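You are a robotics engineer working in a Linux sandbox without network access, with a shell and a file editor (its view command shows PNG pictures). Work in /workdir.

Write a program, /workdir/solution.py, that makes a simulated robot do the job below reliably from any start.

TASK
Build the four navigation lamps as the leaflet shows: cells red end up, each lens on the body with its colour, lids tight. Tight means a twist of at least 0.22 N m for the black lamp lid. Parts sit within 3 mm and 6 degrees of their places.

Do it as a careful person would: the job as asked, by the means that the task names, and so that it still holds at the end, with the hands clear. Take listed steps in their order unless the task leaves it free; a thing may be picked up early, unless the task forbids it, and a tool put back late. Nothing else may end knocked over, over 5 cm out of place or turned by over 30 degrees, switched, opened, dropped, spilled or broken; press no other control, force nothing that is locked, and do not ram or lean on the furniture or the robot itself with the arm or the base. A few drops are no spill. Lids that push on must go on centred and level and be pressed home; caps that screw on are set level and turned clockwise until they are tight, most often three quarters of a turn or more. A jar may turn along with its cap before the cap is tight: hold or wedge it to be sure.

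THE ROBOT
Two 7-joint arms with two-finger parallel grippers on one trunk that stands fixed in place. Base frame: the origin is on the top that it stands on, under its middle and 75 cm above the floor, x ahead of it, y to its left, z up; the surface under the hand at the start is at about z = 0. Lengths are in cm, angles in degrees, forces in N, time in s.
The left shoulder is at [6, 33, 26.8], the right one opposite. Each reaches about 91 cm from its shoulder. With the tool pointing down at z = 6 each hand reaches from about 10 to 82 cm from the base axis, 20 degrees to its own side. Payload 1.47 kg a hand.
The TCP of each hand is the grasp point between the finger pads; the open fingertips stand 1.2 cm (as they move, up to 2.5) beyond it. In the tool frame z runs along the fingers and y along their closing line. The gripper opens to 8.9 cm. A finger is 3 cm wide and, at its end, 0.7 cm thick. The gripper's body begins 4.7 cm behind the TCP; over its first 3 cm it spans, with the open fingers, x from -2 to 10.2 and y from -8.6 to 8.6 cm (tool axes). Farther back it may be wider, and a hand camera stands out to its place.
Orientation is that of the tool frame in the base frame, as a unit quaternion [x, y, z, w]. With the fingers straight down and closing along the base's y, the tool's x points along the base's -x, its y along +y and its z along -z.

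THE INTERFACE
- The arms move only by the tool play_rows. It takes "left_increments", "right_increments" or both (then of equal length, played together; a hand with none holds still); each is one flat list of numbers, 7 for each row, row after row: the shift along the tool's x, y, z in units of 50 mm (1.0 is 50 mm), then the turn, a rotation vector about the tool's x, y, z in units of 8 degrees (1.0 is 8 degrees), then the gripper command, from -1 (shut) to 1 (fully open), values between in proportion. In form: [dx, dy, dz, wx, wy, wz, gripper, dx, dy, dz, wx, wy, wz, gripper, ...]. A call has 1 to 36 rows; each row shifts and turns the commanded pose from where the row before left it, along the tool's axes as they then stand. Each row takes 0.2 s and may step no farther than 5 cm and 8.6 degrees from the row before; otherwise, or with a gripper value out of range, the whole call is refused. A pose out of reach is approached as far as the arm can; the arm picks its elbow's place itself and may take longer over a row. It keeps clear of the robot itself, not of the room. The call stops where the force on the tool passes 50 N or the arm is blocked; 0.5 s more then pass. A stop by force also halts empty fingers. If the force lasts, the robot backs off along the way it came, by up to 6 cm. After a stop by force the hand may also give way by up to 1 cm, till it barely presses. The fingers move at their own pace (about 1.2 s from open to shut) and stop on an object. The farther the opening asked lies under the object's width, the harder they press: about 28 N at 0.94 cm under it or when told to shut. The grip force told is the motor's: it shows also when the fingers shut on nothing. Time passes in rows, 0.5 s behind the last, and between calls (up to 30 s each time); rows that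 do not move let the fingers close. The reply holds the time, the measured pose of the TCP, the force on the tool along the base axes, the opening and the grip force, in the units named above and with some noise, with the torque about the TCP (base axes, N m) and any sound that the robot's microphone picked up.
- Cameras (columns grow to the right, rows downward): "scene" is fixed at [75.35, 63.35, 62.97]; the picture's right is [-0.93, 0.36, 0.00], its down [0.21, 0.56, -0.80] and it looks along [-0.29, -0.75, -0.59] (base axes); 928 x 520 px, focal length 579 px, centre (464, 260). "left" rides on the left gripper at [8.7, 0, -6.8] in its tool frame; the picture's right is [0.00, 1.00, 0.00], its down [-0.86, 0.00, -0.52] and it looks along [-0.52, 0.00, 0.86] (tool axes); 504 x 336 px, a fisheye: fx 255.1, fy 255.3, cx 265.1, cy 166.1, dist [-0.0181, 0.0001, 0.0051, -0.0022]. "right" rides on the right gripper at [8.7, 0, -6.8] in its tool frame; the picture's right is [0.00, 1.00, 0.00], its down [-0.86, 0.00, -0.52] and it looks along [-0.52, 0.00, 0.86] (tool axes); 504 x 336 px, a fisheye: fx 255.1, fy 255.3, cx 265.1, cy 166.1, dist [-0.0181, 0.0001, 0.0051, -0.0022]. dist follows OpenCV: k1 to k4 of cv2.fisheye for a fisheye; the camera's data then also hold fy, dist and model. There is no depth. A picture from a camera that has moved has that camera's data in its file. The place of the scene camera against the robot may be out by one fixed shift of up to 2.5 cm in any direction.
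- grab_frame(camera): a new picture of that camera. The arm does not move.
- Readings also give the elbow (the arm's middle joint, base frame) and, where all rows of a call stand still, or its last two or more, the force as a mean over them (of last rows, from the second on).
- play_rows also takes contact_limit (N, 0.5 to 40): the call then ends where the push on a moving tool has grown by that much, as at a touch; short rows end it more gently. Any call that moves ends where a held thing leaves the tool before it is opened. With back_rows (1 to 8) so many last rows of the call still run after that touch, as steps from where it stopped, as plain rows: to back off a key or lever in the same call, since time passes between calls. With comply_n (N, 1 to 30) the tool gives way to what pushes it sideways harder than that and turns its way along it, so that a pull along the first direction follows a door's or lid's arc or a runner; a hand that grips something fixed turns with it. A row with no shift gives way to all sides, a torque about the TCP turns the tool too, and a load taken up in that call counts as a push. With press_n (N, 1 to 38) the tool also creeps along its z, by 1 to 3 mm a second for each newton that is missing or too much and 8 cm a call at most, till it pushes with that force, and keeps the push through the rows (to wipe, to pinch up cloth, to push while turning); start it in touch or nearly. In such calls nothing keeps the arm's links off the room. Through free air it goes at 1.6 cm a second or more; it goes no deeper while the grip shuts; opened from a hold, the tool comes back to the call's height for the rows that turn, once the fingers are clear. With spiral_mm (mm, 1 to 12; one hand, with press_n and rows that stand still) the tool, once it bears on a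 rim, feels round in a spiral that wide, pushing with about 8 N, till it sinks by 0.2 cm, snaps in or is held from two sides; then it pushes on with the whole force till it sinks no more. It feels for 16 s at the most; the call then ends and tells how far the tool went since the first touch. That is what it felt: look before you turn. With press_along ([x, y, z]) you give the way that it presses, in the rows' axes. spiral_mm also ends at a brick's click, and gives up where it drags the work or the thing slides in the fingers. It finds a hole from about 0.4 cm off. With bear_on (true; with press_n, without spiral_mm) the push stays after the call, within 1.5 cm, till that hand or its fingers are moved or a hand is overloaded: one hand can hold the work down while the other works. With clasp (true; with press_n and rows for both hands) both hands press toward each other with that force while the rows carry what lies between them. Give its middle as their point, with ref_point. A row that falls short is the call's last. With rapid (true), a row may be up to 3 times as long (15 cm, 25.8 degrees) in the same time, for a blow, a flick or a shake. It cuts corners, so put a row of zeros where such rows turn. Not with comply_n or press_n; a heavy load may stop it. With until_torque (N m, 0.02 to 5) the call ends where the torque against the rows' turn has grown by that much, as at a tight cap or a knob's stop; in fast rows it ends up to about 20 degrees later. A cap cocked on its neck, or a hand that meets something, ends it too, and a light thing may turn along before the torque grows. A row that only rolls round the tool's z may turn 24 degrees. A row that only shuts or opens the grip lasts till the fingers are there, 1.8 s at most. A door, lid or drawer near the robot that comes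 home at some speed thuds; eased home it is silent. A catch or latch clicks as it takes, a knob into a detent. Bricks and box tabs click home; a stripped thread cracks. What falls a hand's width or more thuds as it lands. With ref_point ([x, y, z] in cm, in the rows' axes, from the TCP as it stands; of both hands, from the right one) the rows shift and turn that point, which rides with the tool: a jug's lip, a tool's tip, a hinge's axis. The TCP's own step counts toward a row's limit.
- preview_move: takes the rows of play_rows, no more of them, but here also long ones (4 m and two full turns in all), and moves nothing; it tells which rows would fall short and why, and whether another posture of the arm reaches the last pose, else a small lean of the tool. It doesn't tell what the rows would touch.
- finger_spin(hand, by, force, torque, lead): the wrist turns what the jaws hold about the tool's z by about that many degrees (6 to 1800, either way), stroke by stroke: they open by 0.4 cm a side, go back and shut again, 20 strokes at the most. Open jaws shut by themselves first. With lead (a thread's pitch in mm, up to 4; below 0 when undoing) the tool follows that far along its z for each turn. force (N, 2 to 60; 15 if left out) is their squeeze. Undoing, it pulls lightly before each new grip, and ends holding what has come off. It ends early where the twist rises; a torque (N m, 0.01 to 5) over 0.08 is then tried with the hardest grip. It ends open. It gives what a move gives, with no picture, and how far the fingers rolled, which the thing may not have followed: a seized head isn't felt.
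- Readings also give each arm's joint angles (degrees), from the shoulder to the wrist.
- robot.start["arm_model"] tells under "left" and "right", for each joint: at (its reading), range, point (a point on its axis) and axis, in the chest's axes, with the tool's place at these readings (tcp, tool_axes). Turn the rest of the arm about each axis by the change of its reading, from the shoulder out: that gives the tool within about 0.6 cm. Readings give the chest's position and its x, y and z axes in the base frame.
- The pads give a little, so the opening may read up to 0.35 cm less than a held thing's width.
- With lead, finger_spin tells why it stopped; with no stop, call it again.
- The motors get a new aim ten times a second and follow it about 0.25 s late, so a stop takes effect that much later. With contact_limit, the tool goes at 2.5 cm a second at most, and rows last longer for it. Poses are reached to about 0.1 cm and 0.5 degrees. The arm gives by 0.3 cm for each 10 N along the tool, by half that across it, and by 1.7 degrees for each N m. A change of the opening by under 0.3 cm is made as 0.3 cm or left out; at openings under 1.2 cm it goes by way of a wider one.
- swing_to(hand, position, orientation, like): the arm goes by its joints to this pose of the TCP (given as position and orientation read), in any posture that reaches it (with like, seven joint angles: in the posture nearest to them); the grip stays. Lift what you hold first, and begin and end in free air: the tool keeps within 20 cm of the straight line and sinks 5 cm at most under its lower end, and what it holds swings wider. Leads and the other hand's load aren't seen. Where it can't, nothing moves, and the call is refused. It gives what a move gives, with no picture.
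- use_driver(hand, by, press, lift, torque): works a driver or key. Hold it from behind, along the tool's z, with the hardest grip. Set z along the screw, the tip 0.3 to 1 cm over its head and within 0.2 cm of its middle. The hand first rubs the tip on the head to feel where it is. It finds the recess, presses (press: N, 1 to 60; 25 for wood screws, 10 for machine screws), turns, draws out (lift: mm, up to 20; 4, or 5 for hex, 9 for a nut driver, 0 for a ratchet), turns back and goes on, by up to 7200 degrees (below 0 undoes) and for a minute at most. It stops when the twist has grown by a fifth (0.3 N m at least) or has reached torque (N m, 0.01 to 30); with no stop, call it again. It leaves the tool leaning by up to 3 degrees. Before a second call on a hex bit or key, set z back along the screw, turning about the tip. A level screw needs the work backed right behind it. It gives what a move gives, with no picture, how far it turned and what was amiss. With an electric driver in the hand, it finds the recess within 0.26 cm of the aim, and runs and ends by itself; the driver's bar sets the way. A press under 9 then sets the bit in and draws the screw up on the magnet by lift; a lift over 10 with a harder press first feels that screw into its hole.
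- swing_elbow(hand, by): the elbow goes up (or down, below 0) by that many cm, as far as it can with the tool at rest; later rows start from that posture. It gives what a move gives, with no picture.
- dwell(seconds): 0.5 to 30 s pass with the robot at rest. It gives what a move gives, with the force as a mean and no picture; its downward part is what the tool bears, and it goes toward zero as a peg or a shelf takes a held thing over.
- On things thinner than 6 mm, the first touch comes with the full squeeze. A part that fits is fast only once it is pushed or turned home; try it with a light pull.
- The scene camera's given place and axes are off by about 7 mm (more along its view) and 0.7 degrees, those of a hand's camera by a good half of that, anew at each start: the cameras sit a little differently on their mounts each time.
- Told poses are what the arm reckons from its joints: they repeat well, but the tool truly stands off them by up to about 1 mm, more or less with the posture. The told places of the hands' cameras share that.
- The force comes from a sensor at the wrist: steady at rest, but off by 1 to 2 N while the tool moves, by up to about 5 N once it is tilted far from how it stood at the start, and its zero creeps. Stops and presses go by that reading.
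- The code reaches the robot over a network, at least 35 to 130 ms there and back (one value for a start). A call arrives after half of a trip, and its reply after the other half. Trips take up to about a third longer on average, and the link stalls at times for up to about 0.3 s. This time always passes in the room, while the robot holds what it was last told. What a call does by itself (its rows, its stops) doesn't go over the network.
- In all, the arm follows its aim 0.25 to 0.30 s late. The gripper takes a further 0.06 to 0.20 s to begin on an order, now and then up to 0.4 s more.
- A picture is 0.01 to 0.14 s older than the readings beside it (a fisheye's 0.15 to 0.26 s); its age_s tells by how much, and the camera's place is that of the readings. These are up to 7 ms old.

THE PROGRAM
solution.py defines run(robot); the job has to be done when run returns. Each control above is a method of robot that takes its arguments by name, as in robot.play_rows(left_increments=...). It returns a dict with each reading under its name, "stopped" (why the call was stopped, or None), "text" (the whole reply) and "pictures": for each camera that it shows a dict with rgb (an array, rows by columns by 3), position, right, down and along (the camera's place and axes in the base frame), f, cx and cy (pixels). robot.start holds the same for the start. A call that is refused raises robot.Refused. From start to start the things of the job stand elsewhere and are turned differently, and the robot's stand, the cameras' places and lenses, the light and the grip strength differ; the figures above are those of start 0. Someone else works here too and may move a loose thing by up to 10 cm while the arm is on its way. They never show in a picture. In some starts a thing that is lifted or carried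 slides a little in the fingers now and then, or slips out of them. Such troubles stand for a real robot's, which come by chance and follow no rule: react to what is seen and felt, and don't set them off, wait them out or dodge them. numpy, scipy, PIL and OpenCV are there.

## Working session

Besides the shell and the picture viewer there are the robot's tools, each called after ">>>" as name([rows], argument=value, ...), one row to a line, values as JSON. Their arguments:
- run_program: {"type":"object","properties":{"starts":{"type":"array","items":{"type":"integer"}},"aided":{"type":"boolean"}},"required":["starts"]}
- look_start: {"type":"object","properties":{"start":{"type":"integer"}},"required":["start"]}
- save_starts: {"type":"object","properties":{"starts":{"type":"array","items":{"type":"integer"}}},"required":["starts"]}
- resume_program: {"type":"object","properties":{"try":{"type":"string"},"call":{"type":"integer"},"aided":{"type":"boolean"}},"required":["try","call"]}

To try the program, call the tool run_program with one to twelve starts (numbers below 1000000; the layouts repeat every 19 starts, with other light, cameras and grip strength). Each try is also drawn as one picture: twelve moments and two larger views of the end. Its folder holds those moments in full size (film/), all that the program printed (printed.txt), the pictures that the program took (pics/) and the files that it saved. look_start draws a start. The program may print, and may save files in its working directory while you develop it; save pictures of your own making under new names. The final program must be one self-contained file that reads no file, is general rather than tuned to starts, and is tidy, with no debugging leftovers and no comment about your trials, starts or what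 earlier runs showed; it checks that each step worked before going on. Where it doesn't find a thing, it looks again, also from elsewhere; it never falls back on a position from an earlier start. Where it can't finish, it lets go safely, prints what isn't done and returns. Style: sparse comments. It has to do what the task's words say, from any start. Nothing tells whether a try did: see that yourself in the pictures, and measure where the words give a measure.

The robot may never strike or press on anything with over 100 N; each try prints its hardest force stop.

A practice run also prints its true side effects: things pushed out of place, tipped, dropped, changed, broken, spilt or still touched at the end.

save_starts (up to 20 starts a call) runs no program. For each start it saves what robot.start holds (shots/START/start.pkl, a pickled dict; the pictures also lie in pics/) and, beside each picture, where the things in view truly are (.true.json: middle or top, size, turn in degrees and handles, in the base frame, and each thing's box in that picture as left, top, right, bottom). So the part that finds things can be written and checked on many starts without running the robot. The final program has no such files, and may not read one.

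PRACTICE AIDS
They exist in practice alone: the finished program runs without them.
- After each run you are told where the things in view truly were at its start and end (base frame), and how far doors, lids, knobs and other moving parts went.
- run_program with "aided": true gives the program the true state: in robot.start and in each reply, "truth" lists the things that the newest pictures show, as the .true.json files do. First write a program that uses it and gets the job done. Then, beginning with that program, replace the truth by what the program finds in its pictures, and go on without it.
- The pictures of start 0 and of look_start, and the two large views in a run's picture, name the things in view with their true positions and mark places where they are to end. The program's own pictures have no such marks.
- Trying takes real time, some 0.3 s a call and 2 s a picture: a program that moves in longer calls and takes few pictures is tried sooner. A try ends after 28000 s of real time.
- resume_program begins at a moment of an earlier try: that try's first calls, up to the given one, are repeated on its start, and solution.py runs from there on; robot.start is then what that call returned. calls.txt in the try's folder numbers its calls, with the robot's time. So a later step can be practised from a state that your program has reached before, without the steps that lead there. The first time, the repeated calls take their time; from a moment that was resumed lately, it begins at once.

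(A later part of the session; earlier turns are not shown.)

```bash
cd /workdir && cat src/b_vision.py
```

```text
# ---------------------------------------------------------------- pictures

class Camera:
    """What is learnt about one hand camera: the error of its mount and its colour cast."""

    def __init__(self):
        self.shift, self.twist, self.gains = np.zeros(3), np.eye(3), np.ones(3, np.float32)


class Shot:
    """One fisheye picture, with the pose and opening of the hand that took it."""

    def __init__(self, picture, camera, pose, opening):
        self.camera, self.pose, self.boxes = camera, pose, finger_boxes(opening)
        self.raw = np.asarray(picture["rgb"], np.float32)
        self.told = np.array(picture["position"], float)
        u, _, vt = np.linalg.svd(np.column_stack([picture["right"], picture["down"], picture["along"]]))
        self.told_axes = u @ vt
        self.focal = np.array([picture["f"], picture["fy"]])
        self.middle = np.array([picture["cx"], picture["cy"]])
        self.dist = np.r_[np.asarray(picture["dist"], float)[::-1], 1.0]
        self.maps = self.gains = self.load = None

    @property
    def eye(self):
        return self.told + self.told_axes @ self.camera.shift

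    @property
    def axes(self):
        return self.told_axes @ self.camera.twist

    def project(self, points):
        q = (points - self.eye) @ self.axes
        r = np.hypot(q[..., 0], q[..., 1]) + 1e-12
        t = np.minimum(np.arctan2(r, q[..., 2]), 1.5)
        return q[..., :2] * (t * np.polyval(self.dist, t * t) / r)[..., None] * self.focal + self.middle

    def ray(self, pixels):
        m = (np.asarray(pixels, float) - self.middle) / self.focal
        d = np.linalg.norm(m, axis=-1, keepdims=True) + 1e-12
        t = d
        for _ in range(4):
            t = d / np.polyval(self.dist, t * t)
        return np.concatenate([m / d * np.sin(t), np.cos(t)], -1) @ self.axes.T

    def on_level(self, pixel, z):
        d = self.ray(pixel)
        return self.eye + d * (z - self.eye[2]) / min(d[2], -1e-3)

    def sees(self, points, solids=(), margin=0.1):
        uv = self.project(points)
        rows, cols = self.raw.shape[:2]
        ok = (uv[:, 0] > 4) & (uv[:, 0] < cols - 5) & (uv[:, 1] > 4) & (uv[:, 1] < rows - 20)
        ok &= np.linalg.norm((uv - self.middle) / self.focal, axis=1) < 0.98
        rest = np.flatnonzero(ok & (uv[:, 1] > 0.55 * rows))
        if len(rest):
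            start = (points[rest] - self.pose[0]) @ self.pose[1]
            way = (self.eye - self.pose[0]) @ self.pose[1] - start + 1e-9
            t = (self.boxes[:, :, None] + np.array([-1, 1])[:, None, None] * (0.1, -0.03, 0.1) - start) / way
            ok[rest] = ~(np.maximum(t.min(1).max(-1), 0.02) < t.max(1).min(-1)).any(0)
        for solid in solids:
            if ok.any():
                ok &= ~solid.hides(points, self.eye, margin)
        return ok

    def sample(self, name, uv):
        flat = uv.reshape(-1, uv.shape[-2], 2).astype(np.float32)
        image = self.map(name)
        out = cv2.remap(image, flat, None, cv2.INTER_LINEAR, borderMode=cv2.BORDER_REPLICATE)
        return out.reshape(uv.shape[:-1] + image.shape[2:])

    def map(self, name):
        if self.gains is not self.camera.gains:
            self.gains = self.camera.gains
            self.maps = colour_maps(np.minimum(self.raw * self.gains, 255 * self.gains.min()))
        return self.maps[name]

    def plan_view(self, names, grid):
        """Maps sampled at a grid of points, NaN where these are out of view."""
        seen = self.sees(grid.reshape(-1, 3), [self.load] if self.load else ()).reshape(grid.shape[:2])
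        uv = self.project(grid)
        return [np.where(seen, self.sample(name, uv), np.nan) for name in names]


def colour_maps(rgb):
    """The picture, and for each colour of the scene how well each pixel matches it (0 to 1)."""
    soft = cv2.GaussianBlur(rgb, (0, 0), 0.7)
    r, g, b = (soft[..., i] + 8 for i in range(3))
    warm, cool = np.log(r / g), np.log(b / g)
    table = 1 - ramp(np.hypot(warm + 0.23, cool - 0.08), 0.08, 0.14)
    value = soft.max(2)
    level = value / (np.percentile(value[table > 0.5], 65) if table.sum() > 500 else 130.0)
    grey = 1 - ramp(np.hypot(warm - 0.03, cool + 0.06), 0.10, 0.18)
    red = ramp(warm, 0.4, 0.7) * ramp(cool + warm * 0.5, -0.4, -0.1)
    blue = ramp(cool, 0.16, 0.34) * (1 - ramp(warm, 0.3, 0.6))
    maps = dict(
        rgb=rgb, value=rgb.max(2), pale=rgb.min(2), red=red, blue=blue, table=table * ramp(level, 0.2, 0.35),
        green=ramp(-warm, 0.1, 0.4) * ramp(-cool, 0.06, 0.22),
        yellow=ramp(-cool - 0.7 * warm, 0.45, 0.75) * ramp(warm, -0.1, 0.1),
        white=grey * ramp(level, 0.5, 0.8),
        black=np.maximum(grey * (1 - ramp(level, 0.75, 1.0)), 1 - ramp(level, 0.26, 0.4)),
        wood=(1 - ramp(np.hypot(warm - 0.2, (cool + 0.4) * 0.6), 0.09, 0.15)) * ramp(level, 0.35, 0.5),
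        led=ramp(-cool, 0.12, 0.35) * ramp(level, 0.5, 0.7) * (1 - ramp(warm, 0.3, 0.5)),
        cell=np.maximum(np.maximum(red, blue), ramp(warm + 2 * np.minimum(cool, 0.1), 0.12, 0.3) * ramp(warm, 0.03, 0.12)))
    return {name: np.ascontiguousarray(m, np.float32) for name, m in maps.items()}


# ---------------------------------------------------------------- outline fitting

def rim(centre, axis, radius, count):
    """Points, tangents and outward directions of a circle."""
    out = radials(axis, count)
    return np.stack([centre + radius * out, np.cross(axis, out), out])


def flanks(solid, eye, count):
    """The same for the two straight sides of a cylinder's silhouette."""
    d = eye - solid.centre
    d = d - (d @ solid.axis) * solid.axis
    reach = np.linalg.norm(d)
    if reach < 1.3 * solid.radius:
        return np.zeros((3, 0, 3))
    c, side = solid.radius / reach, np.cross(solid.axis, d / reach)
    out = np.repeat([c * d / reach + s * np.sqrt(1 - c * c) * side for s in (-1, 1)], count, axis=0)
    along = np.tile(np.linspace(-0.4, 0.4, count), 2)[:, None] * solid.height * solid.axis
    return np.stack([solid.centre + along + solid.radius * out, np.broadcast_to(solid.axis, out.shape), out])


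def facing(line, eye):
    return (line[2] * unit(eye - line[0])).sum(1)


def silhouette(solid, eye, count=28):
    lines = [flanks(solid, eye, int(np.clip(solid.height / solid.radius * count / 7, 2, count / 2)))]
    for end, sign in ((solid.top, 1), (solid.foot, -1)):
        line = rim(end, solid.axis, solid.radius, count)
        lines.append(line[:, (facing(line, eye) > 0) != (sign * solid.axis @ (eye - end) > 0)])
    return np.concatenate(lines, 1)


def outline(part, eye):
    """The silhouette of a part and the edges that show within it."""
    count = 24 if part.kind == "cell" else 48
    lines = [silhouette(part, eye, count)]
    sign = 1 if part.axis @ (eye - part.centre) > 0 else -1
    end = part.top if sign > 0 else part.foot
    if sign * part.axis @ unit(eye - end) > 0.25:
        line = rim(end, part.axis, part.radius, count)
        if part.kind in ("ring", "lens"):
            lines.append(line[:, facing(line, eye) > 0])
        if sign > 0 or part.kind != "cell":
            lines += [rim(end + sign * rise * part.axis, part.axis, r, count if r > 1 else 12) for r, rise in part.shape.marks]
    if part.kind == "cell":
        line = rim(part.foot + CELL_RED_FROM * part.axis, part.axis, part.radius, count)
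        lines.append(line[:, facing(line, eye) > 0.2])
    return np.concatenate(lines, 1)


def normals(shot, line):
    """Pixels of an outline, their outward normals, and how far each moves outward per cm of shift."""
    uv = shot.project(line[0])
    slope = (shot.project(line[0][None] + 0.01 * np.eye(3)[:, None]) - uv) / 0.01
    t = np.einsum("knc,nk->nc", slope, line[1])
    n = unit(np.column_stack([t[:, 1], -t[:, 0]]))
    gain = np.einsum("knc,nc->nk", slope, n)
    flip = np.where((gain * line[2]).sum(1) < 0, -1, 1)[:, None]
    return uv, n * flip, gain * flip


def find_edges(shot, line, name, sign, reach, least):
    """Searches across an outline for edges; gives the points, gains, offsets (px) and which were found."""
    if not line.shape[1]:
        return line[0], line[0], np.zeros(0), np.zeros(0, bool)
    uv, n, gain = normals(shot, line)
    steps = np.arange(-reach - 2.5, reach + 2.51, 0.5)
    profile = shot.sample(name, uv[:, None] + steps[:, None] * n[:, None])
    slope = 2 * gaussian_filter1d(profile, 1.4, axis=1, order=1, mode="nearest")
    slope = np.linalg.norm(slope, axis=2) if slope.ndim == 3 else slope * sign
    peak = (slope[:, 1:-1] >= slope[:, :-2]) & (slope[:, 1:-1] > slope[:, 2:]) & (np.abs(steps[1:-1]) <= reach)
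    worth = np.where(peak, slope[:, 1:-1], 0) / (1 + (steps[1:-1] / reach) ** 2)
    i, k = np.arange(len(uv)), 1 + worth.argmax(1)
    a, b, c = slope[i, k - 1], slope[i, k], slope[i, k + 1]
    offset = steps[k] + 0.25 * np.clip((a - c) / np.minimum(a - 2 * b + c, -1e-6), -1, 1)
    return line[0], gain, offset, peak[i, k - 1] & (b > least)


def robust_step(rows, offsets, scale, prior, pull):
    """Least squares with outliers weighted down; prior holds the inverse spread of each unknown."""
    step = np.zeros(rows.shape[1])
    for spread in (4 * scale, 2 * scale, scale, scale):
        w = 1 / (1 + ((offsets - rows @ step) / spread) ** 2) / max(1.0, 2 * scale) ** 2
        step = np.linalg.solve(rows.T @ (rows * w[:, None]) + np.diag(prior ** 2),
                               rows.T @ (w * offsets) + prior ** 2 * pull)
    return step


def solids_for(shot, solids, part):
    """Those solids that may hide the part in this picture."""
    way = unit(part.centre - shot.eye)
    near = []
    for solid in list(solids) + ([shot.load] if shot.load else []):
        d = solid.centre - shot.eye
        if np.linalg.norm(d - (d @ way) * way) < np.hypot(solid.radius, solid.height / 2) + 3.6:
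            near.append(solid)
    return near


def visible(part, shot, line, solids):
    seen = shot.sees(line[0], solids)
    if part.kind == "cell" and abs(part.axis[2]) > 0.8:
        seen &= line[0, :, 2] > HOLDER_TOP + 0.2
    return seen


def paint(part):
    return {"cell": "cell", "lid": "black"}.get(part.kind, part.colour)


def fit_part(start, shots, solids, coarse=(), fine=(2.0, 1.5, 1.5), shift=1.0, tilt=20.0, frame=np.eye(3), pivot=None):
    """Refines a pose on the part's colour (coarse reaches, px), then on all its edges (fine reaches).

    shift and tilt tell how far off the given pose may be, along the frame's axes and about them at the pivot.
    Gives the part and the share of its edges that agree.
    """
    prior = 1 / np.r_[np.ones(3) * shift, np.ones(3) * np.radians(tilt)]
    pivot = start.centre if pivot is None else pivot
    near = [solids_for(shot, solids, start) for shot in shots]
    part, change, found = start, np.zeros(6), 0.0
    for stage, reach in enumerate(tuple(coarse) + tuple(fine)):
        rough = stage < len(coarse)
        search = (paint(part), -1, reach, 0.06) if rough else ("rgb", 0, reach, 4.0)
        rows, offsets, total = [np.zeros((0, 6))], [np.zeros(0)], 0
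        for shot, hiding in zip(shots, near):
            line = silhouette(part, shot.eye) if rough else outline(part, shot.eye)
            points, gain, offset, ok = find_edges(shot, line[:, visible(part, shot, line, hiding)], *search)
            lever = points - pivot - frame @ change[:3]
            rows.append(np.hstack([gain @ frame, np.cross(lever, gain) @ frame])[ok])
            offsets.append(offset[ok])
            total += len(ok)
        rows, offsets = np.concatenate(rows), np.concatenate(offsets)
        if len(offsets) < 8:
            return part, 0.0
        step = robust_step(rows, offsets, max(0.35, reach / 4), prior, -change)
        change = change + step
        spin = cv2.Rodrigues(frame @ change[3:])[0]
        part = start.moved(pivot + frame @ change[:3] + spin @ (start.centre - pivot), spin @ start.axis)
        found = np.sum(np.abs(offsets - rows @ step) < 0.7) / total
    return part, float(found)


def locate(guess, shots, solids):
    """The pose that fits best near a rough guess, and the share of its edges that agree."""
    flat = guess.kind in ("ring", "lid")
    rough = fit_part(guess, shots, solids, (9, 6, 4, 3), (), 2.0, 0.5 if flat else 30.0)[0]
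    fits = [fit_part(rough, shots, solids, fine=(3.0, 2.0, 1.5))]
    if flat and 0.25 < fits[0][1] < 0.8:
        fits += [fit_part(rough.moved(rough.centre, rough.axis + 0.33 * way), shots, solids, fine=(3.0, 2.0, 1.5))
                 for way in radials(rough.axis, 5)]
    return max(fits, key=lambda fit: fit[1])


def fit_load(was, shot, solids):
    """The pose of the part in the hand: about as it was, unless one that has slid down or swung fits much better."""
    at, axes = shot.pose
    closing = unit(axes[:, 1] * (1, 1, 0))
    frame = np.column_stack([np.cross(closing, UP), closing, UP])
    pinch = at + (fingertip(2 * was.radius) - was.shape.bite / 2) * axes[:, 2]

    def edges(part):
        return max(visible(part, shot, outline(part, shot.eye), ()).sum(), 1)

    def fits(drops, swings, shift, tilt):
        for drop, swing in itertools.product(drops, swings):
            spin = turn(closing, swing)
            guess = was.moved(pinch + spin @ (was.centre - pinch) - drop * UP, spin @ was.axis)
            part, agree = fit_part(guess, [shot], solids, (), (3.0, 2.0, 1.5, 1.5), shift, tilt, frame, pinch)
            unlikely = angle(part.axis, was.axis) / 200 + 2 * max(part.foot[2] - was.foot[2] - 0.1, 0) * (not swing)
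            yield part, agree * min(edges(part) / edges(was), 1) - unlikely

    drops = np.arange(0, was.shape.bite, 0.22)
    now, agree = next(fits([0], [0], (0.02, 0.06, 0.03), (0.6, 0.3, 0.01)))
    for enough, margin, *freedom in ((0.85, 0.1, drops, [0], (0.02, 0.06, 0.3), (0.6, 2.0, 0.01)),
                                     (0.36, 0.2, drops[::2], (0, -12, 12, -25, 25), (0.4, 0.06, 0.3), (1.0, 10.0, 1.0))):
        if agree < enough:
            other, better = max(fits(*freedom), key=lambda fit: fit[1])
            if better > agree + margin:
                now, agree = other, better
    return now


def contrast(part, shot, solids):
    """How much more the part's colour shows just inside its silhouette than outside; None if hidden."""
    line = silhouette(part, shot.eye, 16)
    seen = visible(part, shot, line, solids)
    if seen.mean() < 0.4:
        return None
    uv, n, _ = normals(shot, line[:, seen])
    depth = np.clip(0.26 * shot.focal[0] / np.linalg.norm(part.centre - shot.eye), 1.8, 5.0)
    inside, outside = shot.sample(paint(part), np.stack([uv - depth * n, uv + depth * n]))
    score = float(np.mean(inside - 0.6 * outside))
    view = unit(shot.eye - part.centre)
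    if part.kind == "cell":
        near = unit(np.cross(part.axis, np.cross(view, part.axis))) * part.radius
        spots = shot.project(part.foot + near + np.outer([2.2, 2.9, 4.1, 4.5], part.axis))[None]
        ends = (shot.sample("blue", spots) - shot.sample("red", spots))[0] * (1, 1, -1, -1)
        score += 0.5 * (float(np.mean(ends if abs(part.axis @ view) < 0.95 else
                                      ends[2:] if part.axis @ view > 0 else ends[:2])) - 0.8)
    elif part.kind == "ring" and abs(part.axis @ view) > 0.5:
        face = part.top if part.axis @ view > 0 else part.foot
        leds = ramp(shot.sample("led", shot.project(rim(face, part.axis, 1.25, 40)[0])[None]).mean(), 0.05, 0.3)
        score += 0.4 * (leds - 0.6) * np.sign(part.axis @ view)
    return score


def likeness(part, shots, solids):
    """The mean contrast over the pictures that show the part, and their number."""
    scores = [s for s in (contrast(part, shot, solids_for(shot, solids, part)) for shot in shots) if s is not None]
    return (float(np.mean(scores)) if scores else 0.0), len(scores)


# ---------------------------------------------------------------- the rack

class Rack:
    """The plate with the four lamp bodies, and the parts that sit in them."""
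    SPOTS = np.array([[-6.0, -5.0, 0], [-6.0, 5.0, 0], [6.0, -5.0, 0], [6.0, 5.0, 0]])
    WELL, TOP, POST = 1.18, 5.6, 11.0

    def __init__(self):
        self.origin, self.yaw = np.zeros(3), 0.0
        self.colours = [None] * 4
        self.filled = {}

    def spot(self, lamp, side=0):
        return self.origin + turn(UP, self.yaw) @ (self.SPOTS[lamp] + (side * self.WELL, 0, 0))

    def corners(self, margin=0.0):
        return self.origin + (np.sign(self.SPOTS) * np.add((11.5, 10.2, 0), margin)) @ turn(UP, self.yaw).T

    def seated(self, seat, colour=None):
        kind, lamp, side = seat
        shape = SHAPES[kind]
        return Part.make(kind, colour or self.filled[seat], self.spot(lamp, side) + (shape.seat + shape.height / 2) * UP)

    def solids(self):
        out = []
        for lamp in range(4):
            spot = self.spot(lamp)
            out.append(column(spot, 2.55, spot[2] + 1.7, spot[2] + 5.2))
            out.append(column(spot, 2.15, spot[2] + 5.2, spot[2] + self.TOP))
            out.append(column(spot, 0.25, spot[2] + self.TOP, spot[2] + self.POST))
        return out + [self.seated(seat) for seat in self.filled]

    def around(self, seat):
        """The solids that may hide the part in that seat: not those that it covers."""
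        spot = self.spot(seat[1])
        return [s for s in self.solids() if seat[0] == "cell" or s.radius < 0.5 or np.linalg.norm((s.centre - spot)[:2]) > 2]

    def outline(self, shot):
        """Visible edges of the bodies, each with its outward direction toward the brighter side."""
        eye, solids, lines = shot.eye, self.solids(), []
        for lamp in range(4):
            spot = self.spot(lamp)
            foot = rim(spot + 1.17 * UP, UP, 2.97, 36)
            shoulder = rim(spot + 5.12 * UP, UP, 2.57, 36)
            low, high = rim(spot + 2.9 * UP, UP, 2.6, 30), rim(spot + 3.52 * UP, UP, 2.57, 30)
            low[2] *= -1
            own = [foot[:, facing(foot, eye) > 0], shoulder[:, facing(shoulder, eye) < -0.05],
                   flanks(column(spot, 2.57, spot[2] + 3.7, spot[2] + 5.1), eye, 4),
                   low[:, facing(low, eye) < -0.35], high[:, facing(high, eye) > 0.35]]
            own += [rim(self.spot(lamp, side) + self.TOP * UP, UP, 0.725, 20) for side in (-1, 1)
                    if ("cell", lamp, side) not in self.filled]
            line = np.concatenate(own, 1)
            body = solids[3 * lamp:3 * lamp + 2]
            others = solids[:3 * lamp] + solids[3 * lamp + 2:] + ([shot.load] if shot.load else [])
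            seen = shot.sees(line[0], solids_for(shot, others, body[0]), 0.08)
            lines.append(line[:, seen & ~body[0].hides(line[0], eye, -0.05) & ~body[1].hides(line[0], eye, -0.05)])
        return np.concatenate(lines, 1)

    def fit(self, shots, reaches=(4, 2.5, 1.5, 1.5), calibrate=False):
        """Fits its place, and on request the camera's mount; gives the share of edges that agree."""
        camera, loose = shots[0].camera, 1.0 if calibrate else 1e4
        prior = np.r_[0.3, 0.3, 1.0 if calibrate else 8.0, 3.0, np.full(3, 2.0 * loose), np.full(3, 80.0 * loose)]
        found = 0.0
        for reach in reaches:
            rows, offsets, total = [], [], 0
            for shot in shots:
                points, gain, offset, ok = find_edges(shot, self.outline(shot), "value", 1, reach, 2.5)
                rows.append(np.column_stack([gain, np.cross(points - self.origin, gain)[:, 2], -gain @ shot.told_axes,
                                             -np.cross(points - shot.eye, gain) @ shot.told_axes])[ok])
                offsets.append(offset[ok])
                total += len(ok)
            rows, offsets = np.concatenate(rows), np.concatenate(offsets)
            if len(offsets) < 30:
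                return 0.0
            pull = np.r_[0, 0, -self.origin[2], 0, -camera.shift, -Rotation.from_matrix(camera.twist).as_rotvec()]
            step = robust_step(rows, offsets, max(0.3, reach / 5), prior, pull * np.r_[[1] * 4, [calibrate] * 6])
            self.origin, self.yaw = self.origin + step[:3], self.yaw + np.degrees(step[3])
            if calibrate:
                camera.shift = camera.shift + step[4:7]
                camera.twist = Rotation.from_rotvec(step[7:]).as_matrix() @ camera.twist
            found = np.sum(np.abs(offsets - rows @ step) < 0.7) / total
        return float(found)

    def search(self, shots, known=False):
        """Looks for a pale plate with four dark feet in a plan view; gives how well the best place matches."""
        grid = GRID[::2, ::2] + 1.2 * UP
        views = np.array([shot.plan_view(["pale"], grid)[0] for shot in shots])
        seen = ~np.isnan(views).all(0)
        pale = np.nan_to_num(views).max(0)
        pale = np.where(seen, pale, np.median(pale[seen])).astype(np.float32)
        x, y = np.meshgrid(*[np.arange(-34, 35) * 0.5] * 2, indexing="ij")
        best = (-1.0, None, None)
        for yaw in range(0, 180, 3):
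            c, s, _ = heading(yaw)
            u, v = np.abs(c * x + s * y), np.abs(c * y - s * x)
            plate = (u < 11.3) & (v < 10.0)
            model = np.where(np.hypot(u - 6, v - 5) < 2.9, -2.0, np.where(plate, 1.0, -0.3))
            used = (u < 12.8) & (v < 11.5)
            model = ((model - model[used].mean()) * used).astype(np.float32)
            match = cv2.filter2D(pale, -1, model)
            mean = cv2.filter2D(pale, -1, (used / used.sum()).astype(np.float32))
            power = cv2.filter2D(pale * pale, -1, used.astype(np.float32)) - used.sum() * mean ** 2
            match /= np.sqrt((np.maximum(power, 0) + used.sum() * 200.0) * (model ** 2).sum())
            i, j = np.unravel_index(match.argmax(), match.shape)
            if match[i, j] > best[0]:
                best = (float(match[i, j]), grid[i, j] * (1, 1, 0), yaw)
        self.origin = best[1]
        self.yaw = self.yaw + (best[2] - self.yaw + 90) % 180 - 90 if known else float(best[2])
        return best[0]

    def balance(self, shots):
        """Sets the camera's colour gains so that the plate is grey."""
        spots = np.array([(x, y, PLATE_TOP) for x in np.linspace(-10, 10, 15) for y in np.linspace(-8, 8, 13)
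                          if np.hypot(abs(x) - 6, abs(y) - 5) > 3.8]) @ turn(UP, self.yaw).T + self.origin
        pixels = []
        for shot in shots:
            uv = np.round(shot.project(spots[shot.sees(spots, self.solids(), 0.6)])).astype(int)
            pixels.append(shot.raw[uv[:, 1], uv[:, 0]] + 1)
        pixels = np.concatenate(pixels)
        shots[0].camera.gains = np.median(pixels[:, 1:2] / pixels, axis=0).astype(np.float32)

    def read_colours(self, shots):
        votes = np.zeros((4, 4))
        for lamp, shot in itertools.product(range(4), shots):
            band = rim(self.spot(lamp) + 3.2 * UP, UP, 2.6, 40)
            points = band[0][(facing(band, shot.eye) > 0.35) & shot.sees(band[0], self.solids(), 0.0)]
            if len(points):
                votes[lamp] += [shot.sample(c, shot.project(points)[None]).sum() for c in COLOURS]
        votes /= votes.sum(1, keepdims=True) + 1e-6
        order = max(itertools.permutations(range(4)), key=lambda p: votes[range(4), p].sum())
        self.colours = [COLOURS[i] for i in order]
```

```bash
cd /workdir && cat src/b_world.py src/c_arm.py
```

```text
# ---------------------------------------------------------------- the bench

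def cells_of(points):
    index = np.round((points[..., :2] - GRID[0, 0, :2]) / STEP).astype(int)
    return np.clip(index[..., 0], 0, GRID.shape[0] - 1), np.clip(index[..., 1], 0, GRID.shape[1] - 1)


def disc(radius, step=STEP):
    span = np.arange(-int(radius / step), int(radius / step) + 1) * step
    return (np.hypot(span[:, None], span) <= radius + 1e-6).astype(np.uint8)


def filled(points):
    """The grid cells within the convex hull of the points."""
    mask = np.zeros(GRID.shape[:2], np.uint8)
    cv2.fillConvexPoly(mask, cv2.convexHull(np.stack(cells_of(points)[::-1], -1).astype(np.int32)), 1)
    return mask > 0


def patches(mask, width, area):
    """The connected patches of a mask that are that wide and that large, largest first."""
    mask = cv2.morphologyEx(mask.astype(np.uint8), cv2.MORPH_OPEN, np.ones((int(width / STEP) | 1,) * 2, np.uint8))
    _, labels, stats, _ = cv2.connectedComponentsWithStats(mask)
    return [labels == i + 1 for i in np.argsort(-stats[1:, 4]) if stats[i + 1, 4] * STEP ** 2 > area]


def blobs(shots, name, z, radius, region, hollow=0.0, sign=1):
    """Places at about that height where a disc or ring of a colour stands out, best first."""
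    grid = GRID[::2, ::2] + z * UP
    views = np.array([shot.plan_view([name], grid)[0] for shot in shots])
    mean = np.nansum(views, 0) / np.maximum((~np.isnan(views)).sum(0), 1)
    span = np.arange(-9, 10) * 2 * STEP
    r = np.hypot(span[:, None], span)
    inside = (r >= hollow) & (r <= radius + 0.05)
    outside = (r > radius + 0.3) & (r < radius + 1.5) | (r < hollow - 0.9)
    kernel = sign * (inside / inside.sum() - 0.9 * outside / outside.sum())
    match = cv2.filter2D(mean.astype(np.float32), -1, kernel) * region[::2, ::2]
    best = (match == maximum_filter(match, 5)) & (match > 0.08)
    return grid[best][np.argsort(-match[best])], np.sort(match[best])[::-1]


def overlap(a, b):
    return b.distance(np.array([a.foot, a.centre, a.top])).min() < min(a.radius, a.height / 2) - 0.3


class Bench:
    """The table with its boards and leaflet, the rack and the loose parts."""

    def __init__(self, bases):
        self.bases, self.rack, self.parts, self.bumps = bases, Rack(), [], []
        self.table = self.free = np.ones(GRID.shape[:2], bool)
        self.ground = np.zeros(GRID.shape[:2], np.float32)

    def solids(self, skip=None):
        return self.rack.solids() + [part for part in self.parts if part is not skip]

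    def showing(self, shots, part):
        """The pictures with a free view of the part's middle, nearest first."""
        solids, free = self.solids(part), []
        for shot in shots:
            sight = part.centre + np.outer(np.linspace(0.1, 1, 40), shot.eye - part.centre)
            if (shot.sees(part.centre[None], solids_for(shot, solids, part))[0]
                    and np.all(self.ground[cells_of(sight)] < np.maximum(sight[:, 2], 3))):
                free.append(shot)
        return sorted(free, key=lambda shot: np.linalg.norm(shot.eye - part.centre))

    def map_ground(self, shots):
        coarse = GRID[::2, ::2]
        views = np.array([shot.plan_view(["table"], coarse) + shot.plan_view(["table", "wood"], coarse + BOARD_TOP * UP)
                          for shot in shots])
        blue, beside, wood = (cv2.resize(m, GRID.shape[1::-1]) for m in np.nansum(views, 0).astype(np.float32))
        self.table = filled(GRID[np.any(patches(blue > 0.8, 1.5, 60), 0)])
        self.ground[:] = 0
        for board in patches(self.table & (wood > 0.6 + 3 * beside), 1.0, 120):
            self.ground[filled(cv2.boxPoints(cv2.minAreaRect(GRID[board][:, :2].astype(np.float32))))] = BOARD_TOP
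        hidden = self.table & (blue < 0.5) & (self.ground == 0) & ~filled(self.rack.corners(1.5))
        for stand in patches(hidden & (GRID[..., 0] < self.rack.origin[0]), 7.0, 100):
            front = np.where(stand, GRID[..., 0], 0).max(0)
            self.ground = np.maximum(self.ground, np.clip(LEAFLET_SLOPE * (front - GRID[..., 0]), 0, LEAFLET_TOP),
                                     dtype=np.float32)
        self.free = self.table & (self.ground <= BOARD_TOP)
        for base in self.bases:
            self.free &= np.linalg.norm(GRID[..., :2] - base[:2], axis=-1) > 10

    def map_holder(self, shots):
        """Raises the ground round the holes of the cell holder, full or empty."""
        cells = [part.centre for part in self.parts if part.kind == "cell" and part.foot[2] > 0.5 < part.axis[2]]
        spots, match = blobs(shots, "value", HOLDER_TOP, 0.7, self.free & (self.ground > 0), sign=-1)
        holes = [spot for spot, dark in zip(spots, match) if dark > 25 and all(s.distance(spot) > 1 for s in self.solids())]
        spots = np.array(cells + holes).reshape(-1, 3) * (1, 1, 0)
        steps = np.linalg.norm(spots[:, None] - spots, axis=2)
        spots = spots[(np.abs(steps - HOLDER_PITCH) < 0.45).sum(1) >= 2]
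        if len(spots):
            centre, size, tilt = cv2.minAreaRect(spots[:, :2].astype(np.float32))
            self.ground[filled(cv2.boxPoints((centre, np.add(size, 2 * HOLDER_RIM), tilt)))] = HOLDER_TOP

    def guesses(self, shots, sample, odd, region):
        """For each promising place, the poses that a part may have there."""
        name, radius, half = paint(sample), sample.radius, sample.height / 2
        lying = [heading(h) for h in range(0, 180 if sample.kind == "lens" else 360, 30)]
        if sample.kind == "cell":
            looks = [("red", 4.9, 0, 1.8, [UP])]
            if odd:
                looks = [("red", 1.3, 0, 1.8, lying), ("red", 3.2, 0, 1.8, lying), ("blue", 4.2, 0, -1.4, [-UP])]
        elif sample.kind == "lens":
            looks = [(name, 3.4, 0, 0, lying)] if odd else [(name, 5.1, 1.9, half, [UP])]
        else:
            looks = [(name, 1.4, 0, 0.3, [UP])]
            if odd:
                looks = [(name, 1.4, 0, 0.3, [-UP]), (name, 3.3, 0, 0.3, [UP, -UP]), (name, radius + 0.6, 0, 0, lying)]
        for name, z, hollow, offset, axes in looks:
            spots = blobs(shots, name, z, radius, self.free & region, hollow)[0]
            clear = np.min([solid.distance(spots) for solid in self.solids()], 0) > 0.1
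            yield [[sample.moved(spot - offset * axis, axis) for axis in axes] for spot in spots[clear]]

    def spot_parts(self, shots, kind, colour, count, odd=False, region=True):
        """Adds up to that many parts that the pictures show standing, or on request lying or upside down."""
        solids, found = self.solids(), []
        for places in self.guesses(shots, Part.make(kind, colour, (0, 0, 0)), odd, region):
            for poses in places[:count + 6]:
                near = self.showing(shots, poses[0])[:6]
                guess = max(poses, key=lambda g: likeness(g, near[:3], solids)[0])
                part, agree = locate(guess, near, solids)
                score, views = likeness(part, near, solids)
                if views >= 2 and -0.5 < part.centre[2] - part.drop < HOLDER_TOP + 0.6:
                    found.append((score + agree, part))
        added = []
        for score, part in sorted(found, key=lambda f: -f[0]):
            if score > 1.15 and len(added) < count and not any(overlap(part, other) for other in solids + added):
                added.append(part)
        self.parts += added
        return added

    def wanted(self):
        """Kind, colour and number of the parts that are neither in a lamp nor known to lie about."""
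        known = [(p.kind, p.colour) for p in self.parts] + [(seat[0], c) for seat, c in self.rack.filled.items()]
        return [(kind, colour, count - known.count((kind, colour))) for kind, colour, count in STOCK
                if count > known.count((kind, colour))]

    def spot_wanted(self, shots, region=True):
        for odd in (False, True):
            for kind, colour, count in self.wanted():
                self.spot_parts(shots, kind, colour, count, odd, region)

    def forget_gone(self, shots):
        """Drops the parts that the pictures show not to be where they were; gives them."""
        gone = []
        for part in self.parts:
            near = [s for s in self.showing(shots, part) if np.linalg.norm(s.eye - part.centre) < 34]
            score, views = likeness(part, near, self.solids(part))
            if views and score < 0.3:
                gone.append(part)
        self.parts = [part for part in self.parts if part not in gone]
        return gone


class Relief:
    """The heights of all that stands on the bench, each widened by several margins."""
    MARGINS = (0.25, 0.6, 1.2)

    def __init__(self, bench, solids):
        tops = np.zeros_like(bench.ground)
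        shapes = [bench.rack.corners() + PLATE_TOP * UP] + [solid.rims() for solid in solids + bench.bumps]
        for points in sorted(shapes, key=lambda p: p[:, 2].max()):
            tops[filled(points)] = points[:, 2].max()
        self.height = np.maximum(bench.ground, tops)
        self.layers = np.stack([cv2.dilate(self.height, disc(margin)) for margin in self.MARGINS], -1)

    def depth(self, pose, points):
        """For each margin, how deep the lowest of these points of the tool lies in the relief."""
        points = pose.at + points @ pose.axes.T
        return (self.layers[cells_of(points)] - points[:, 2:]).max(0)

    def crowding(self, pose, opening):
        return float(np.clip(self.depth(pose, hand_points(round(opening, 1))), 0, (0.8, 1.0, 1.0)) @ (40, 3, 1))


# ---------------------------------------------------------------- the arms

Pose = namedtuple("Pose", "at axes")
DOWN = np.diag([-1.0, 1.0, -1.0])
WIDE = 8.9
WRIST_BACK, WRIST_SIDE = 24.7, 7.6
HOPELESS = 100.0
# Within these angles of the first joint, the shoulder's housing is turned away from the table's things.
FIRST_JOINT = {"left": (-70, 62), "right": (0, 95)}
ELBOW_ROOM = 42.0


def pointing_down(at, yaw, pitch=0.0):
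    """At yaw 180 the camera is on the far side; a positive pitch leans the fingers toward it."""
    return Pose(np.array(at, float), turn(UP, yaw) @ DOWN @ turn((0, 1, 0), pitch))


def shifted(pose, by):
    return Pose(pose.at + by, pose.axes)


def at_height(pose, z):
    return shifted(pose, (z - pose.at[2]) * UP)


def wrapped(degrees):
    return (degrees + 180) % 360 - 180


def swing_and_yaw(axes):
    swing = tipping(-UP, axes[:, 2])
    flat = swing.T @ axes @ DOWN
    return cv2.Rodrigues(swing)[0].ravel(), np.degrees(np.arctan2(flat[1, 0], flat[0, 0]))


class Linkage:
    """The joints of one arm. It has one to spare, so the elbow can swivel while the tool stands still."""

    def __init__(self, model, first_range):
        self.points, self.axes, self.zero, self.tcp = (np.array(model[key]) for key in ("point", "axis", "at", "tcp"))
        self.first_range = first_range

    def lay_out(self, joints):
        """The Jacobian, the elbow's place, and how far it leans out of the upright plane through shoulder and wrist."""
        spin, shift, points, axes = np.eye(3), np.zeros(3), [], []
        for point, axis, change in zip(self.points, self.axes, joints - self.zero):
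            points.append(shift + spin @ point)
            axes.append(spin @ axis)
            step = turn(axes[-1], change)
            spin, shift = step @ spin, points[-1] + step @ (shift - points[-1])
        out, elbow = unit(points[5] - points[1]), points[3] - points[1]
        side = unit(np.cross(UP, out))
        lean = np.degrees(np.arctan2(elbow @ side, elbow @ np.cross(out, side)))
        return np.vstack([np.cross(axes, shift + spin @ self.tcp - points).T, np.transpose(axes)]), points[3], lean

    def discomfort(self, joints, poses):
        """A cost for following the poses from these joint angles, with the least motion as the arm does."""
        worst, (low, high) = 0.0, self.first_range
        for a, b in zip(poses, poses[1:]):
            step = np.r_[b.at - a.at, cv2.Rodrigues(b.axes @ a.axes.T)[0].ravel()]
            change = 0.0
            for _ in range(2):
                jacobian, elbow, lean = self.lay_out(joints + change / 2)
                change = np.degrees(jacobian.T @ np.linalg.solve(jacobian @ jacobian.T + 1e-3 * np.eye(6), step))
            joints = joints + change
            excess = np.array([abs(lean) - 40, low - joints[0], joints[0] - high, abs(elbow[1]) - ELBOW_ROOM])
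            worst = max(worst, abs(lean) / 20 + np.maximum(excess, 0) @ (0.1, 0.33, 0.33, 0.5))
        return worst

    @staticmethod
    def twin(joints):
        """The other setting of the shoulder that puts the elbow in the same place."""
        return np.r_[wrapped(joints[0] + 180), -joints[1], wrapped(joints[2] + 180), joints[3:]]

    def swivel(self, joints, sign, count):
        """Joint angles with the same pose of the tool, ever farther one way round."""
        way = sign * np.linalg.svd(self.lay_out(joints)[0])[2][-1]
        for _ in range(count):
            for _ in range(2):
                null = np.linalg.svd(self.lay_out(joints + 6 * way)[0])[2][-1]
                way = null * np.sign(null @ way)
            joints = joints + 12 * way
            yield joints


class Arm:
    def __init__(self, robot, side):
        self.robot, self.side, self.sign = robot, side, 1 if side == "left" else -1
        self.linkage = Linkage(robot.start["arm_model"][side], FIRST_JOINT[side])
        self.shoulder = self.linkage.points[1] + robot.start["chest position"]
        self.camera, self.opening, self.held, self.taken_at = Camera(), WIDE, None, None
        self.read(robot.start)

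    def read(self, reply, aim=None):
        """Takes the readings; the commanded pose is kept as long as the arm is seen to be there."""
        side = self.side
        self.pose = Pose(np.array(reply[side + "_position"], float),
                         Rotation.from_quat(reply[side + "_orientation"]).as_matrix())
        self.width, self.force = reply[side + "_gripper_width"], np.array(reply[side + "_contact_force"])
        self.joints = np.array(reply[side + "_joint angles"])
        self.stopped, self.reply = reply["stopped"], reply
        there = (aim is not None and not self.stopped and np.linalg.norm(aim.at - self.pose.at) < 0.3
                 and np.trace(aim.axes.T @ self.pose.axes) > 2.9988)
        self.aim = aim if there else self.pose
        return there

    @property
    def dropped(self):
        return "left the" in (self.stopped or "")

    def azimuth(self, pose):
        d = pose.at - WRIST_BACK * pose.axes[:, 2] - self.shoulder
        return np.degrees(np.arctan2(d[1], d[0]))

    def bearing(self, pose):
        """How far the wrist is rolled from the middle of its range, anticlockwise from above."""
        return wrapped(swing_and_yaw(pose.axes)[1] - self.azimuth(pose) - 180)

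    def facing(self, at, bearing=0.0, pitch=0.0):
        return pointing_down(at, self.azimuth(Pose(np.array(at, float), DOWN)) + 180 + bearing, pitch)

    def stretch(self, pose):
        """A cost that grows as the wrist gets too near to the shoulder or too far from it."""
        along = pose.axes[:, 2]
        d = pose.at - WRIST_BACK * along - self.shoulder
        reach = np.linalg.norm(d - WRIST_SIDE * unit(d - (d @ along) * along))
        return max(reach - 60, 0) + max(20 - reach, 0) + HOPELESS * (not 13.5 < reach < 64.0)

    def strain(self, pose):
        roll = abs(self.bearing(pose))
        return self.stretch(pose) + roll / 200 + max(roll - 115, 0) / 10 + HOPELESS * (roll > 160)

    def postures(self, goals):
        """The postures to swivel through so as to pass the goals in comfort; none if the present one will do."""
        poses, ways = self.path(goals, 8.0, 20.0), []
        now = self.linkage.discomfort(self.joints, poses)
        if now < 2.2:
            return []
        for sign in (-1, 1):
            track = list(self.linkage.swivel(self.joints, sign, 20))
            ways += [(self.linkage.discomfort(track[i], poses) + i / 20, track[i::-3][::-1]) for i in range(1, 20, 2)]
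            if abs(self.joints[1]) < 45:
                track = list(self.linkage.swivel(self.linkage.twin(self.joints), sign, 14))
                ways += [(self.linkage.discomfort(joints, poses) + 1.0, [joints]) for joints in track[::2]]
        cost, way = min(ways, key=lambda w: w[0])
        return way if cost < now - 0.6 else []

    def swing(self, joints):
        pose = dict(position=self.aim.at.tolist(), orientation=Rotation.from_matrix(self.aim.axes).as_quat().tolist())
        try:
            self.read(self.robot.swing_to(hand=self.side, like=joints.tolist(), **pose), self.aim)
        except self.robot.Refused:
            pass

    def path(self, goals, step=4.8, roll=8.2):
        """Poses in steps along straight lines through the goals, rolling within the wrist's range."""
        poses = [self.aim]
        bearing = self.sign * self.joints[6]
        bearing += wrapped(self.bearing(self.aim) - bearing)
        for goal in goals:
            start = poses[-1]
            (swing, yaw), end = swing_and_yaw(start.axes), swing_and_yaw(goal.axes)[0]
            spin = self.bearing(goal) - bearing + wrapped(self.azimuth(goal) - self.azimuth(start))
            bearing = self.bearing(goal)
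            turning = np.hypot(1.1 * abs(spin), np.degrees(np.linalg.norm(end - swing)))
            turning += 0.5 * abs(spin) * min(np.linalg.norm(np.cross(swing, end)), 1.0)
            count = int(max(np.linalg.norm(goal.at - start.at) / step, turning / roll)) + 1
            for t in np.arange(1, count + 1) / count:
                axes = cv2.Rodrigues(swing + t * (end - swing))[0] @ turn(UP, yaw + t * spin) @ DOWN
                poses.append(Pose(start.at + t * (goal.at - start.at), axes))
        return poses

    def row(self, shift=(0, 0, 0), spin=(0, 0, 0)):
        grip = np.clip(self.opening / 4.46 - 1, -1, 1)
        return [float(v) for v in (*np.divide(shift, 5), *np.divide(spin, 8), grip)]

    def rows(self, poses):
        return [self.row((b.at - a.at) @ a.axes, np.degrees(Rotation.from_matrix(a.axes.T @ b.axes).as_rotvec()))
                for a, b in zip(poses, poses[1:])]

    def play(self, rows, aim=None, **options):
        return self.read(self.robot.play_rows(**{self.side + "_increments": sum(rows, [])}, **options), aim)

    def go(self, *goals, step=4.8, rest=0, **options):
        """Moves through the goals; tells whether it got there."""
        poses = self.path(goals, step)
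        poses += poses[-1:] * rest
        for i in range(0, len(poses) - 1, 36):
            there = self.play(self.rows(poses[i:i + 37]), poses[i:i + 37][-1], **options)
            if self.stopped:
                break
        return there

    def roll(self, by):
        """Turns the downward hand quickly, anticlockwise from above."""
        count = int(abs(by) / 23) + 1
        self.play([self.row(spin=(0, 0, -by / count))] * count, Pose(self.aim.at, turn(UP, by) @ self.aim.axes))

    def reaches(self, *goals):
        rows = self.rows(self.path(goals, 25.0, 40.0))
        try:
            return "every row is in reach" in self.robot.preview_move(**{self.side + "_increments": sum(rows, [])})
        except self.robot.Refused:
            return False

    def grip(self, opening):
        self.opening = opening
        self.play([self.row()], self.aim)

    def look(self):
        shot = Shot(self.robot.grab_frame(camera=self.side)["pictures"][self.side], self.camera, self.pose, self.width)
        shot.load = self.held and self.held.to_world(self.pose)
        return shot
```

```bash
cd /workdir && cat src/d_plan.py
```

```text
# ---------------------------------------------------------------- planning

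Grasp = namedtuple("Grasp", "arm part pose opening")
CRUISE = 12.6
DETOUR = 12.0
MOST_LEAN = {"cell": 7.0, "ring": 26.0, "lens": 26.0, "lid": 3.5}


def cheapest_first(options, extra):
    """Yields (cost, option) in order; extra gives the share of the cost that is slow to reckon."""
    heap = [(cost, i, False, option) for i, (cost, option) in enumerate(options) if cost < HOPELESS]
    heapq.heapify(heap)
    while heap:
        cost, i, whole, option = heapq.heappop(heap)
        if not whole:
            heapq.heappush(heap, (cost + extra(option), i, True, option))
        elif cost < HOPELESS:
            yield cost, option


def frame_of(part):
    """The direction from which a part is taken, the point to pinch, and the room below that point."""
    shape = part.shape
    if abs(part.axis[2]) > 0.75:
        top = part.axis * np.sign(part.axis[2])
        return top, part.centre + top * (shape.height - shape.bite) / 2, shape.height - shape.bite / 2 - 0.24
    top = unit(UP - part.axis[2] * part.axis)
    return top, part.centre + part.axis * max(shape.height / 2 - 1.2, 0), shape.radius - 0.2


def grasp_pose(part, yaw, pitch):
    top, pinch, room = frame_of(part)
    if abs(part.axis[2]) <= 0.75:
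        along = np.degrees(np.arctan2(part.axis[1], part.axis[0]))
        yaw = along + 180 * round((yaw - along) / 180)
    axes = tipping(UP, top) @ pointing_down(pinch, yaw, pitch).axes
    cos, sin, _ = heading(abs(pitch))
    bite = part.shape.bite / 2
    aside = 0.0 if room - 1.5 * sin > bite * cos else np.clip(pitch / 25, -1, 1)
    bite = min(bite, (room - (1.5 - abs(aside)) * sin) / cos)
    return Pose(pinch - axes @ (-aside, 0, fingertip(2 * part.radius) - bite), axes)


def lean_of(held):
    """The pitch of the tool at which the held part is upright."""
    return float(np.degrees(np.arctan2(held.axis[0], -held.axis[2])))


def resting_pitch(held):
    """The pitch at which to set the held part down, and whether it is upright then."""
    lean = lean_of(held)
    return (lean, True) if -42 < lean < 63 else (lean - 90 * np.sign(lean), False)


def holding(held, foot, yaw):
    """The pose of the hand that has the held part upright, or else on its side, above this point."""
    pitch, upright = resting_pitch(held)
    axes = pointing_down(foot, yaw, pitch).axes
    axis = axes @ held.axis
    axes = tipping(axis, UP if upright else axis * (1, 1, 0)) @ axes
    return Pose(foot + (held.height / 2 if upright else held.radius) * UP - axes @ held.centre, axes)


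def cruising(pose, held=None):
    """The pose raised till the fingers and their load clear the posts."""
    low = -2.5 * pose.axes[2, 2] + 1.5 * abs(pose.axes[2, 0]) + 3.0 * abs(pose.axes[2, 1])
    if held:
        load = held.to_world(Pose(np.zeros(3), pose.axes))
        low = max(low, load.drop - load.centre[2])
    return at_height(pose, max(CRUISE + low, pose.at[2]))


def seat_point(rack, seat):
    return rack.spot(*seat[1:]) + SHAPES[seat[0]].seat * UP


def fits_directly(held):
    centred = held.kind != "lid" or abs(held.centre[0]) < 0.5
    return centred and abs(lean_of(held)) < MOST_LEAN[held.kind]


def grasps(bench, arms, parts, seat, relief=None):
    """Ways to take one of the parts with a view to that seat, cheapest first."""
    options, reliefs = [], {}
    for part in parts:
        upright, lying = part.axis[2] > 0.75, abs(part.axis[2]) <= 0.75
        along = np.degrees(np.arctan2(part.axis[1], part.axis[0]))
        for pitch in (0, 12, -12, 24, -24) if upright else (0, -35, 52, 60):
            for yaw in (along, along + 180) if lying else range(0, 360, 30 if pitch else 15):
                pose = grasp_pose(part, yaw, pitch)
                held = part.to_tool(pose)
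                rest, stands = resting_pitch(held)
                if not -42 < rest < 63:
                    continue
                cost = abs(pitch) / 8 * upright + 6 * abs(pose.axes[2, 1])
                for arm in arms:
                    onward = DETOUR * (1 if stands else 2.5)
                    if fits_directly(held):
                        there = arm.azimuth(Pose(seat_point(bench.rack, seat), DOWN)) + (180 if pitch >= 0 else 0)
                        onward = min(onward, arm.stretch(cruising(holding(held, seat_point(bench.rack, seat), there), held)))
                    reach = max(arm.stretch(cruising(pose, held)) - arm.stretch(pose), 0)
                    if onward + reach + arm.stretch(pose) < HOPELESS:
                        total = cost + onward + reach + arm.strain(pose) + 1.5 * (arm is not arms[0])
                        options += [(total + 2 * (gap < 1), Grasp(arm, part, pose, 2 * part.radius + gap)) for gap in (1.8, 0.9)]

    def crowding(grasp):
        if grasp.part not in reliefs:
            reliefs[grasp.part] = relief or Relief(bench, bench.solids(grasp.part))
        return reliefs[grasp.part].crowding(grasp.pose, grasp.opening)

    return cheapest_first(options, crowding)


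def seatings(bench, arm, seat):
    """Yaws at which the arm may put its load into that seat, best first."""
    rack, held, foot = bench.rack, arm.held, seat_point(bench.rack, seat)
    if not fits_directly(held):
        return iter(())
    relief = Relief(bench, [s for s in bench.solids() if np.linalg.norm((s.centre - rack.spot(seat[1]))[:2]) > 2])
    now, options = arm.bearing(arm.aim), []
    for yaw in (rack.yaw, rack.yaw + 180) if held.kind == "cell" else range(0, 360, 15):
        pose = cruising(holding(held, foot, yaw), held)
        if held.kind == "lid":
            options.append((arm.stretch(pose) + abs(arm.bearing(pose) - 130) / 30 + HOPELESS * (arm.bearing(pose) > 145), yaw))
        else:
            options.append((arm.strain(pose) + abs(arm.bearing(pose) - now) / 200, yaw))
    return (yaw for cost, yaw in cheapest_first(options, lambda y: relief.crowding(holding(held, foot, y), 2 * held.radius + 1.4))
            if cost < 2 * DETOUR)


def resting_places(bench, arm, arms, seat):
    """Poses in which to set the load down on a free, level spot, so as to take it better from there."""
    held, relief = arm.held, Relief(bench, bench.solids())
    size = max(held.radius, 0 if resting_pitch(held)[1] else held.height / 2)
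    ground = bench.ground
    level = cv2.dilate(relief.height, disc(size + 1.5)) - cv2.erode(ground, disc(size + 1.5)) < 0.05
    roomy = cv2.dilate(relief.height, disc(size + 3.5)) < PLATE_TOP + 0.3
    inland = cv2.erode(bench.free.astype(np.uint8), disc(size + 4.0), borderValue=0) > 0
    spots = (GRID + ground[..., None] * UP)[::8, ::8][(level & roomy & inland)[::8, ::8]]
    target = seat_point(bench.rack, seat)
    taker = min(arms, key=lambda a: a.stretch(cruising(Pose(target, DOWN))))
    if arm.stretch(Pose(target * (1, 1, 0) + 19 * UP, DOWN)) < 4:
        taker = arm

    def awkwardness(spot):
        hand = Pose(spot + 12 * UP, DOWN)
        return arm.stretch(hand) + taker.stretch(hand) + (np.linalg.norm(spot - arm.aim.at) + np.linalg.norm(spot - target)) / 20

    options = []
    for spot in sorted(spots, key=awkwardness)[:60]:
        for yaw in range(0, 360, 30):
            pose = holding(held, spot, yaw)
            options.append((awkwardness(spot) + arm.strain(pose) + arm.stretch(cruising(pose, held)), pose))

    def onward(pose):
        part = held.to_world(pose)
        cost = relief.crowding(pose, 2 * held.radius + 1.4)
        if part.axis[2] < 0.75 and cost < DETOUR:
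            cost += next(grasps(bench, [arm], [part], seat, relief), (HOPELESS,))[0] - DETOUR
        return cost

    return (pose for _, pose in cheapest_first(options, onward))
```

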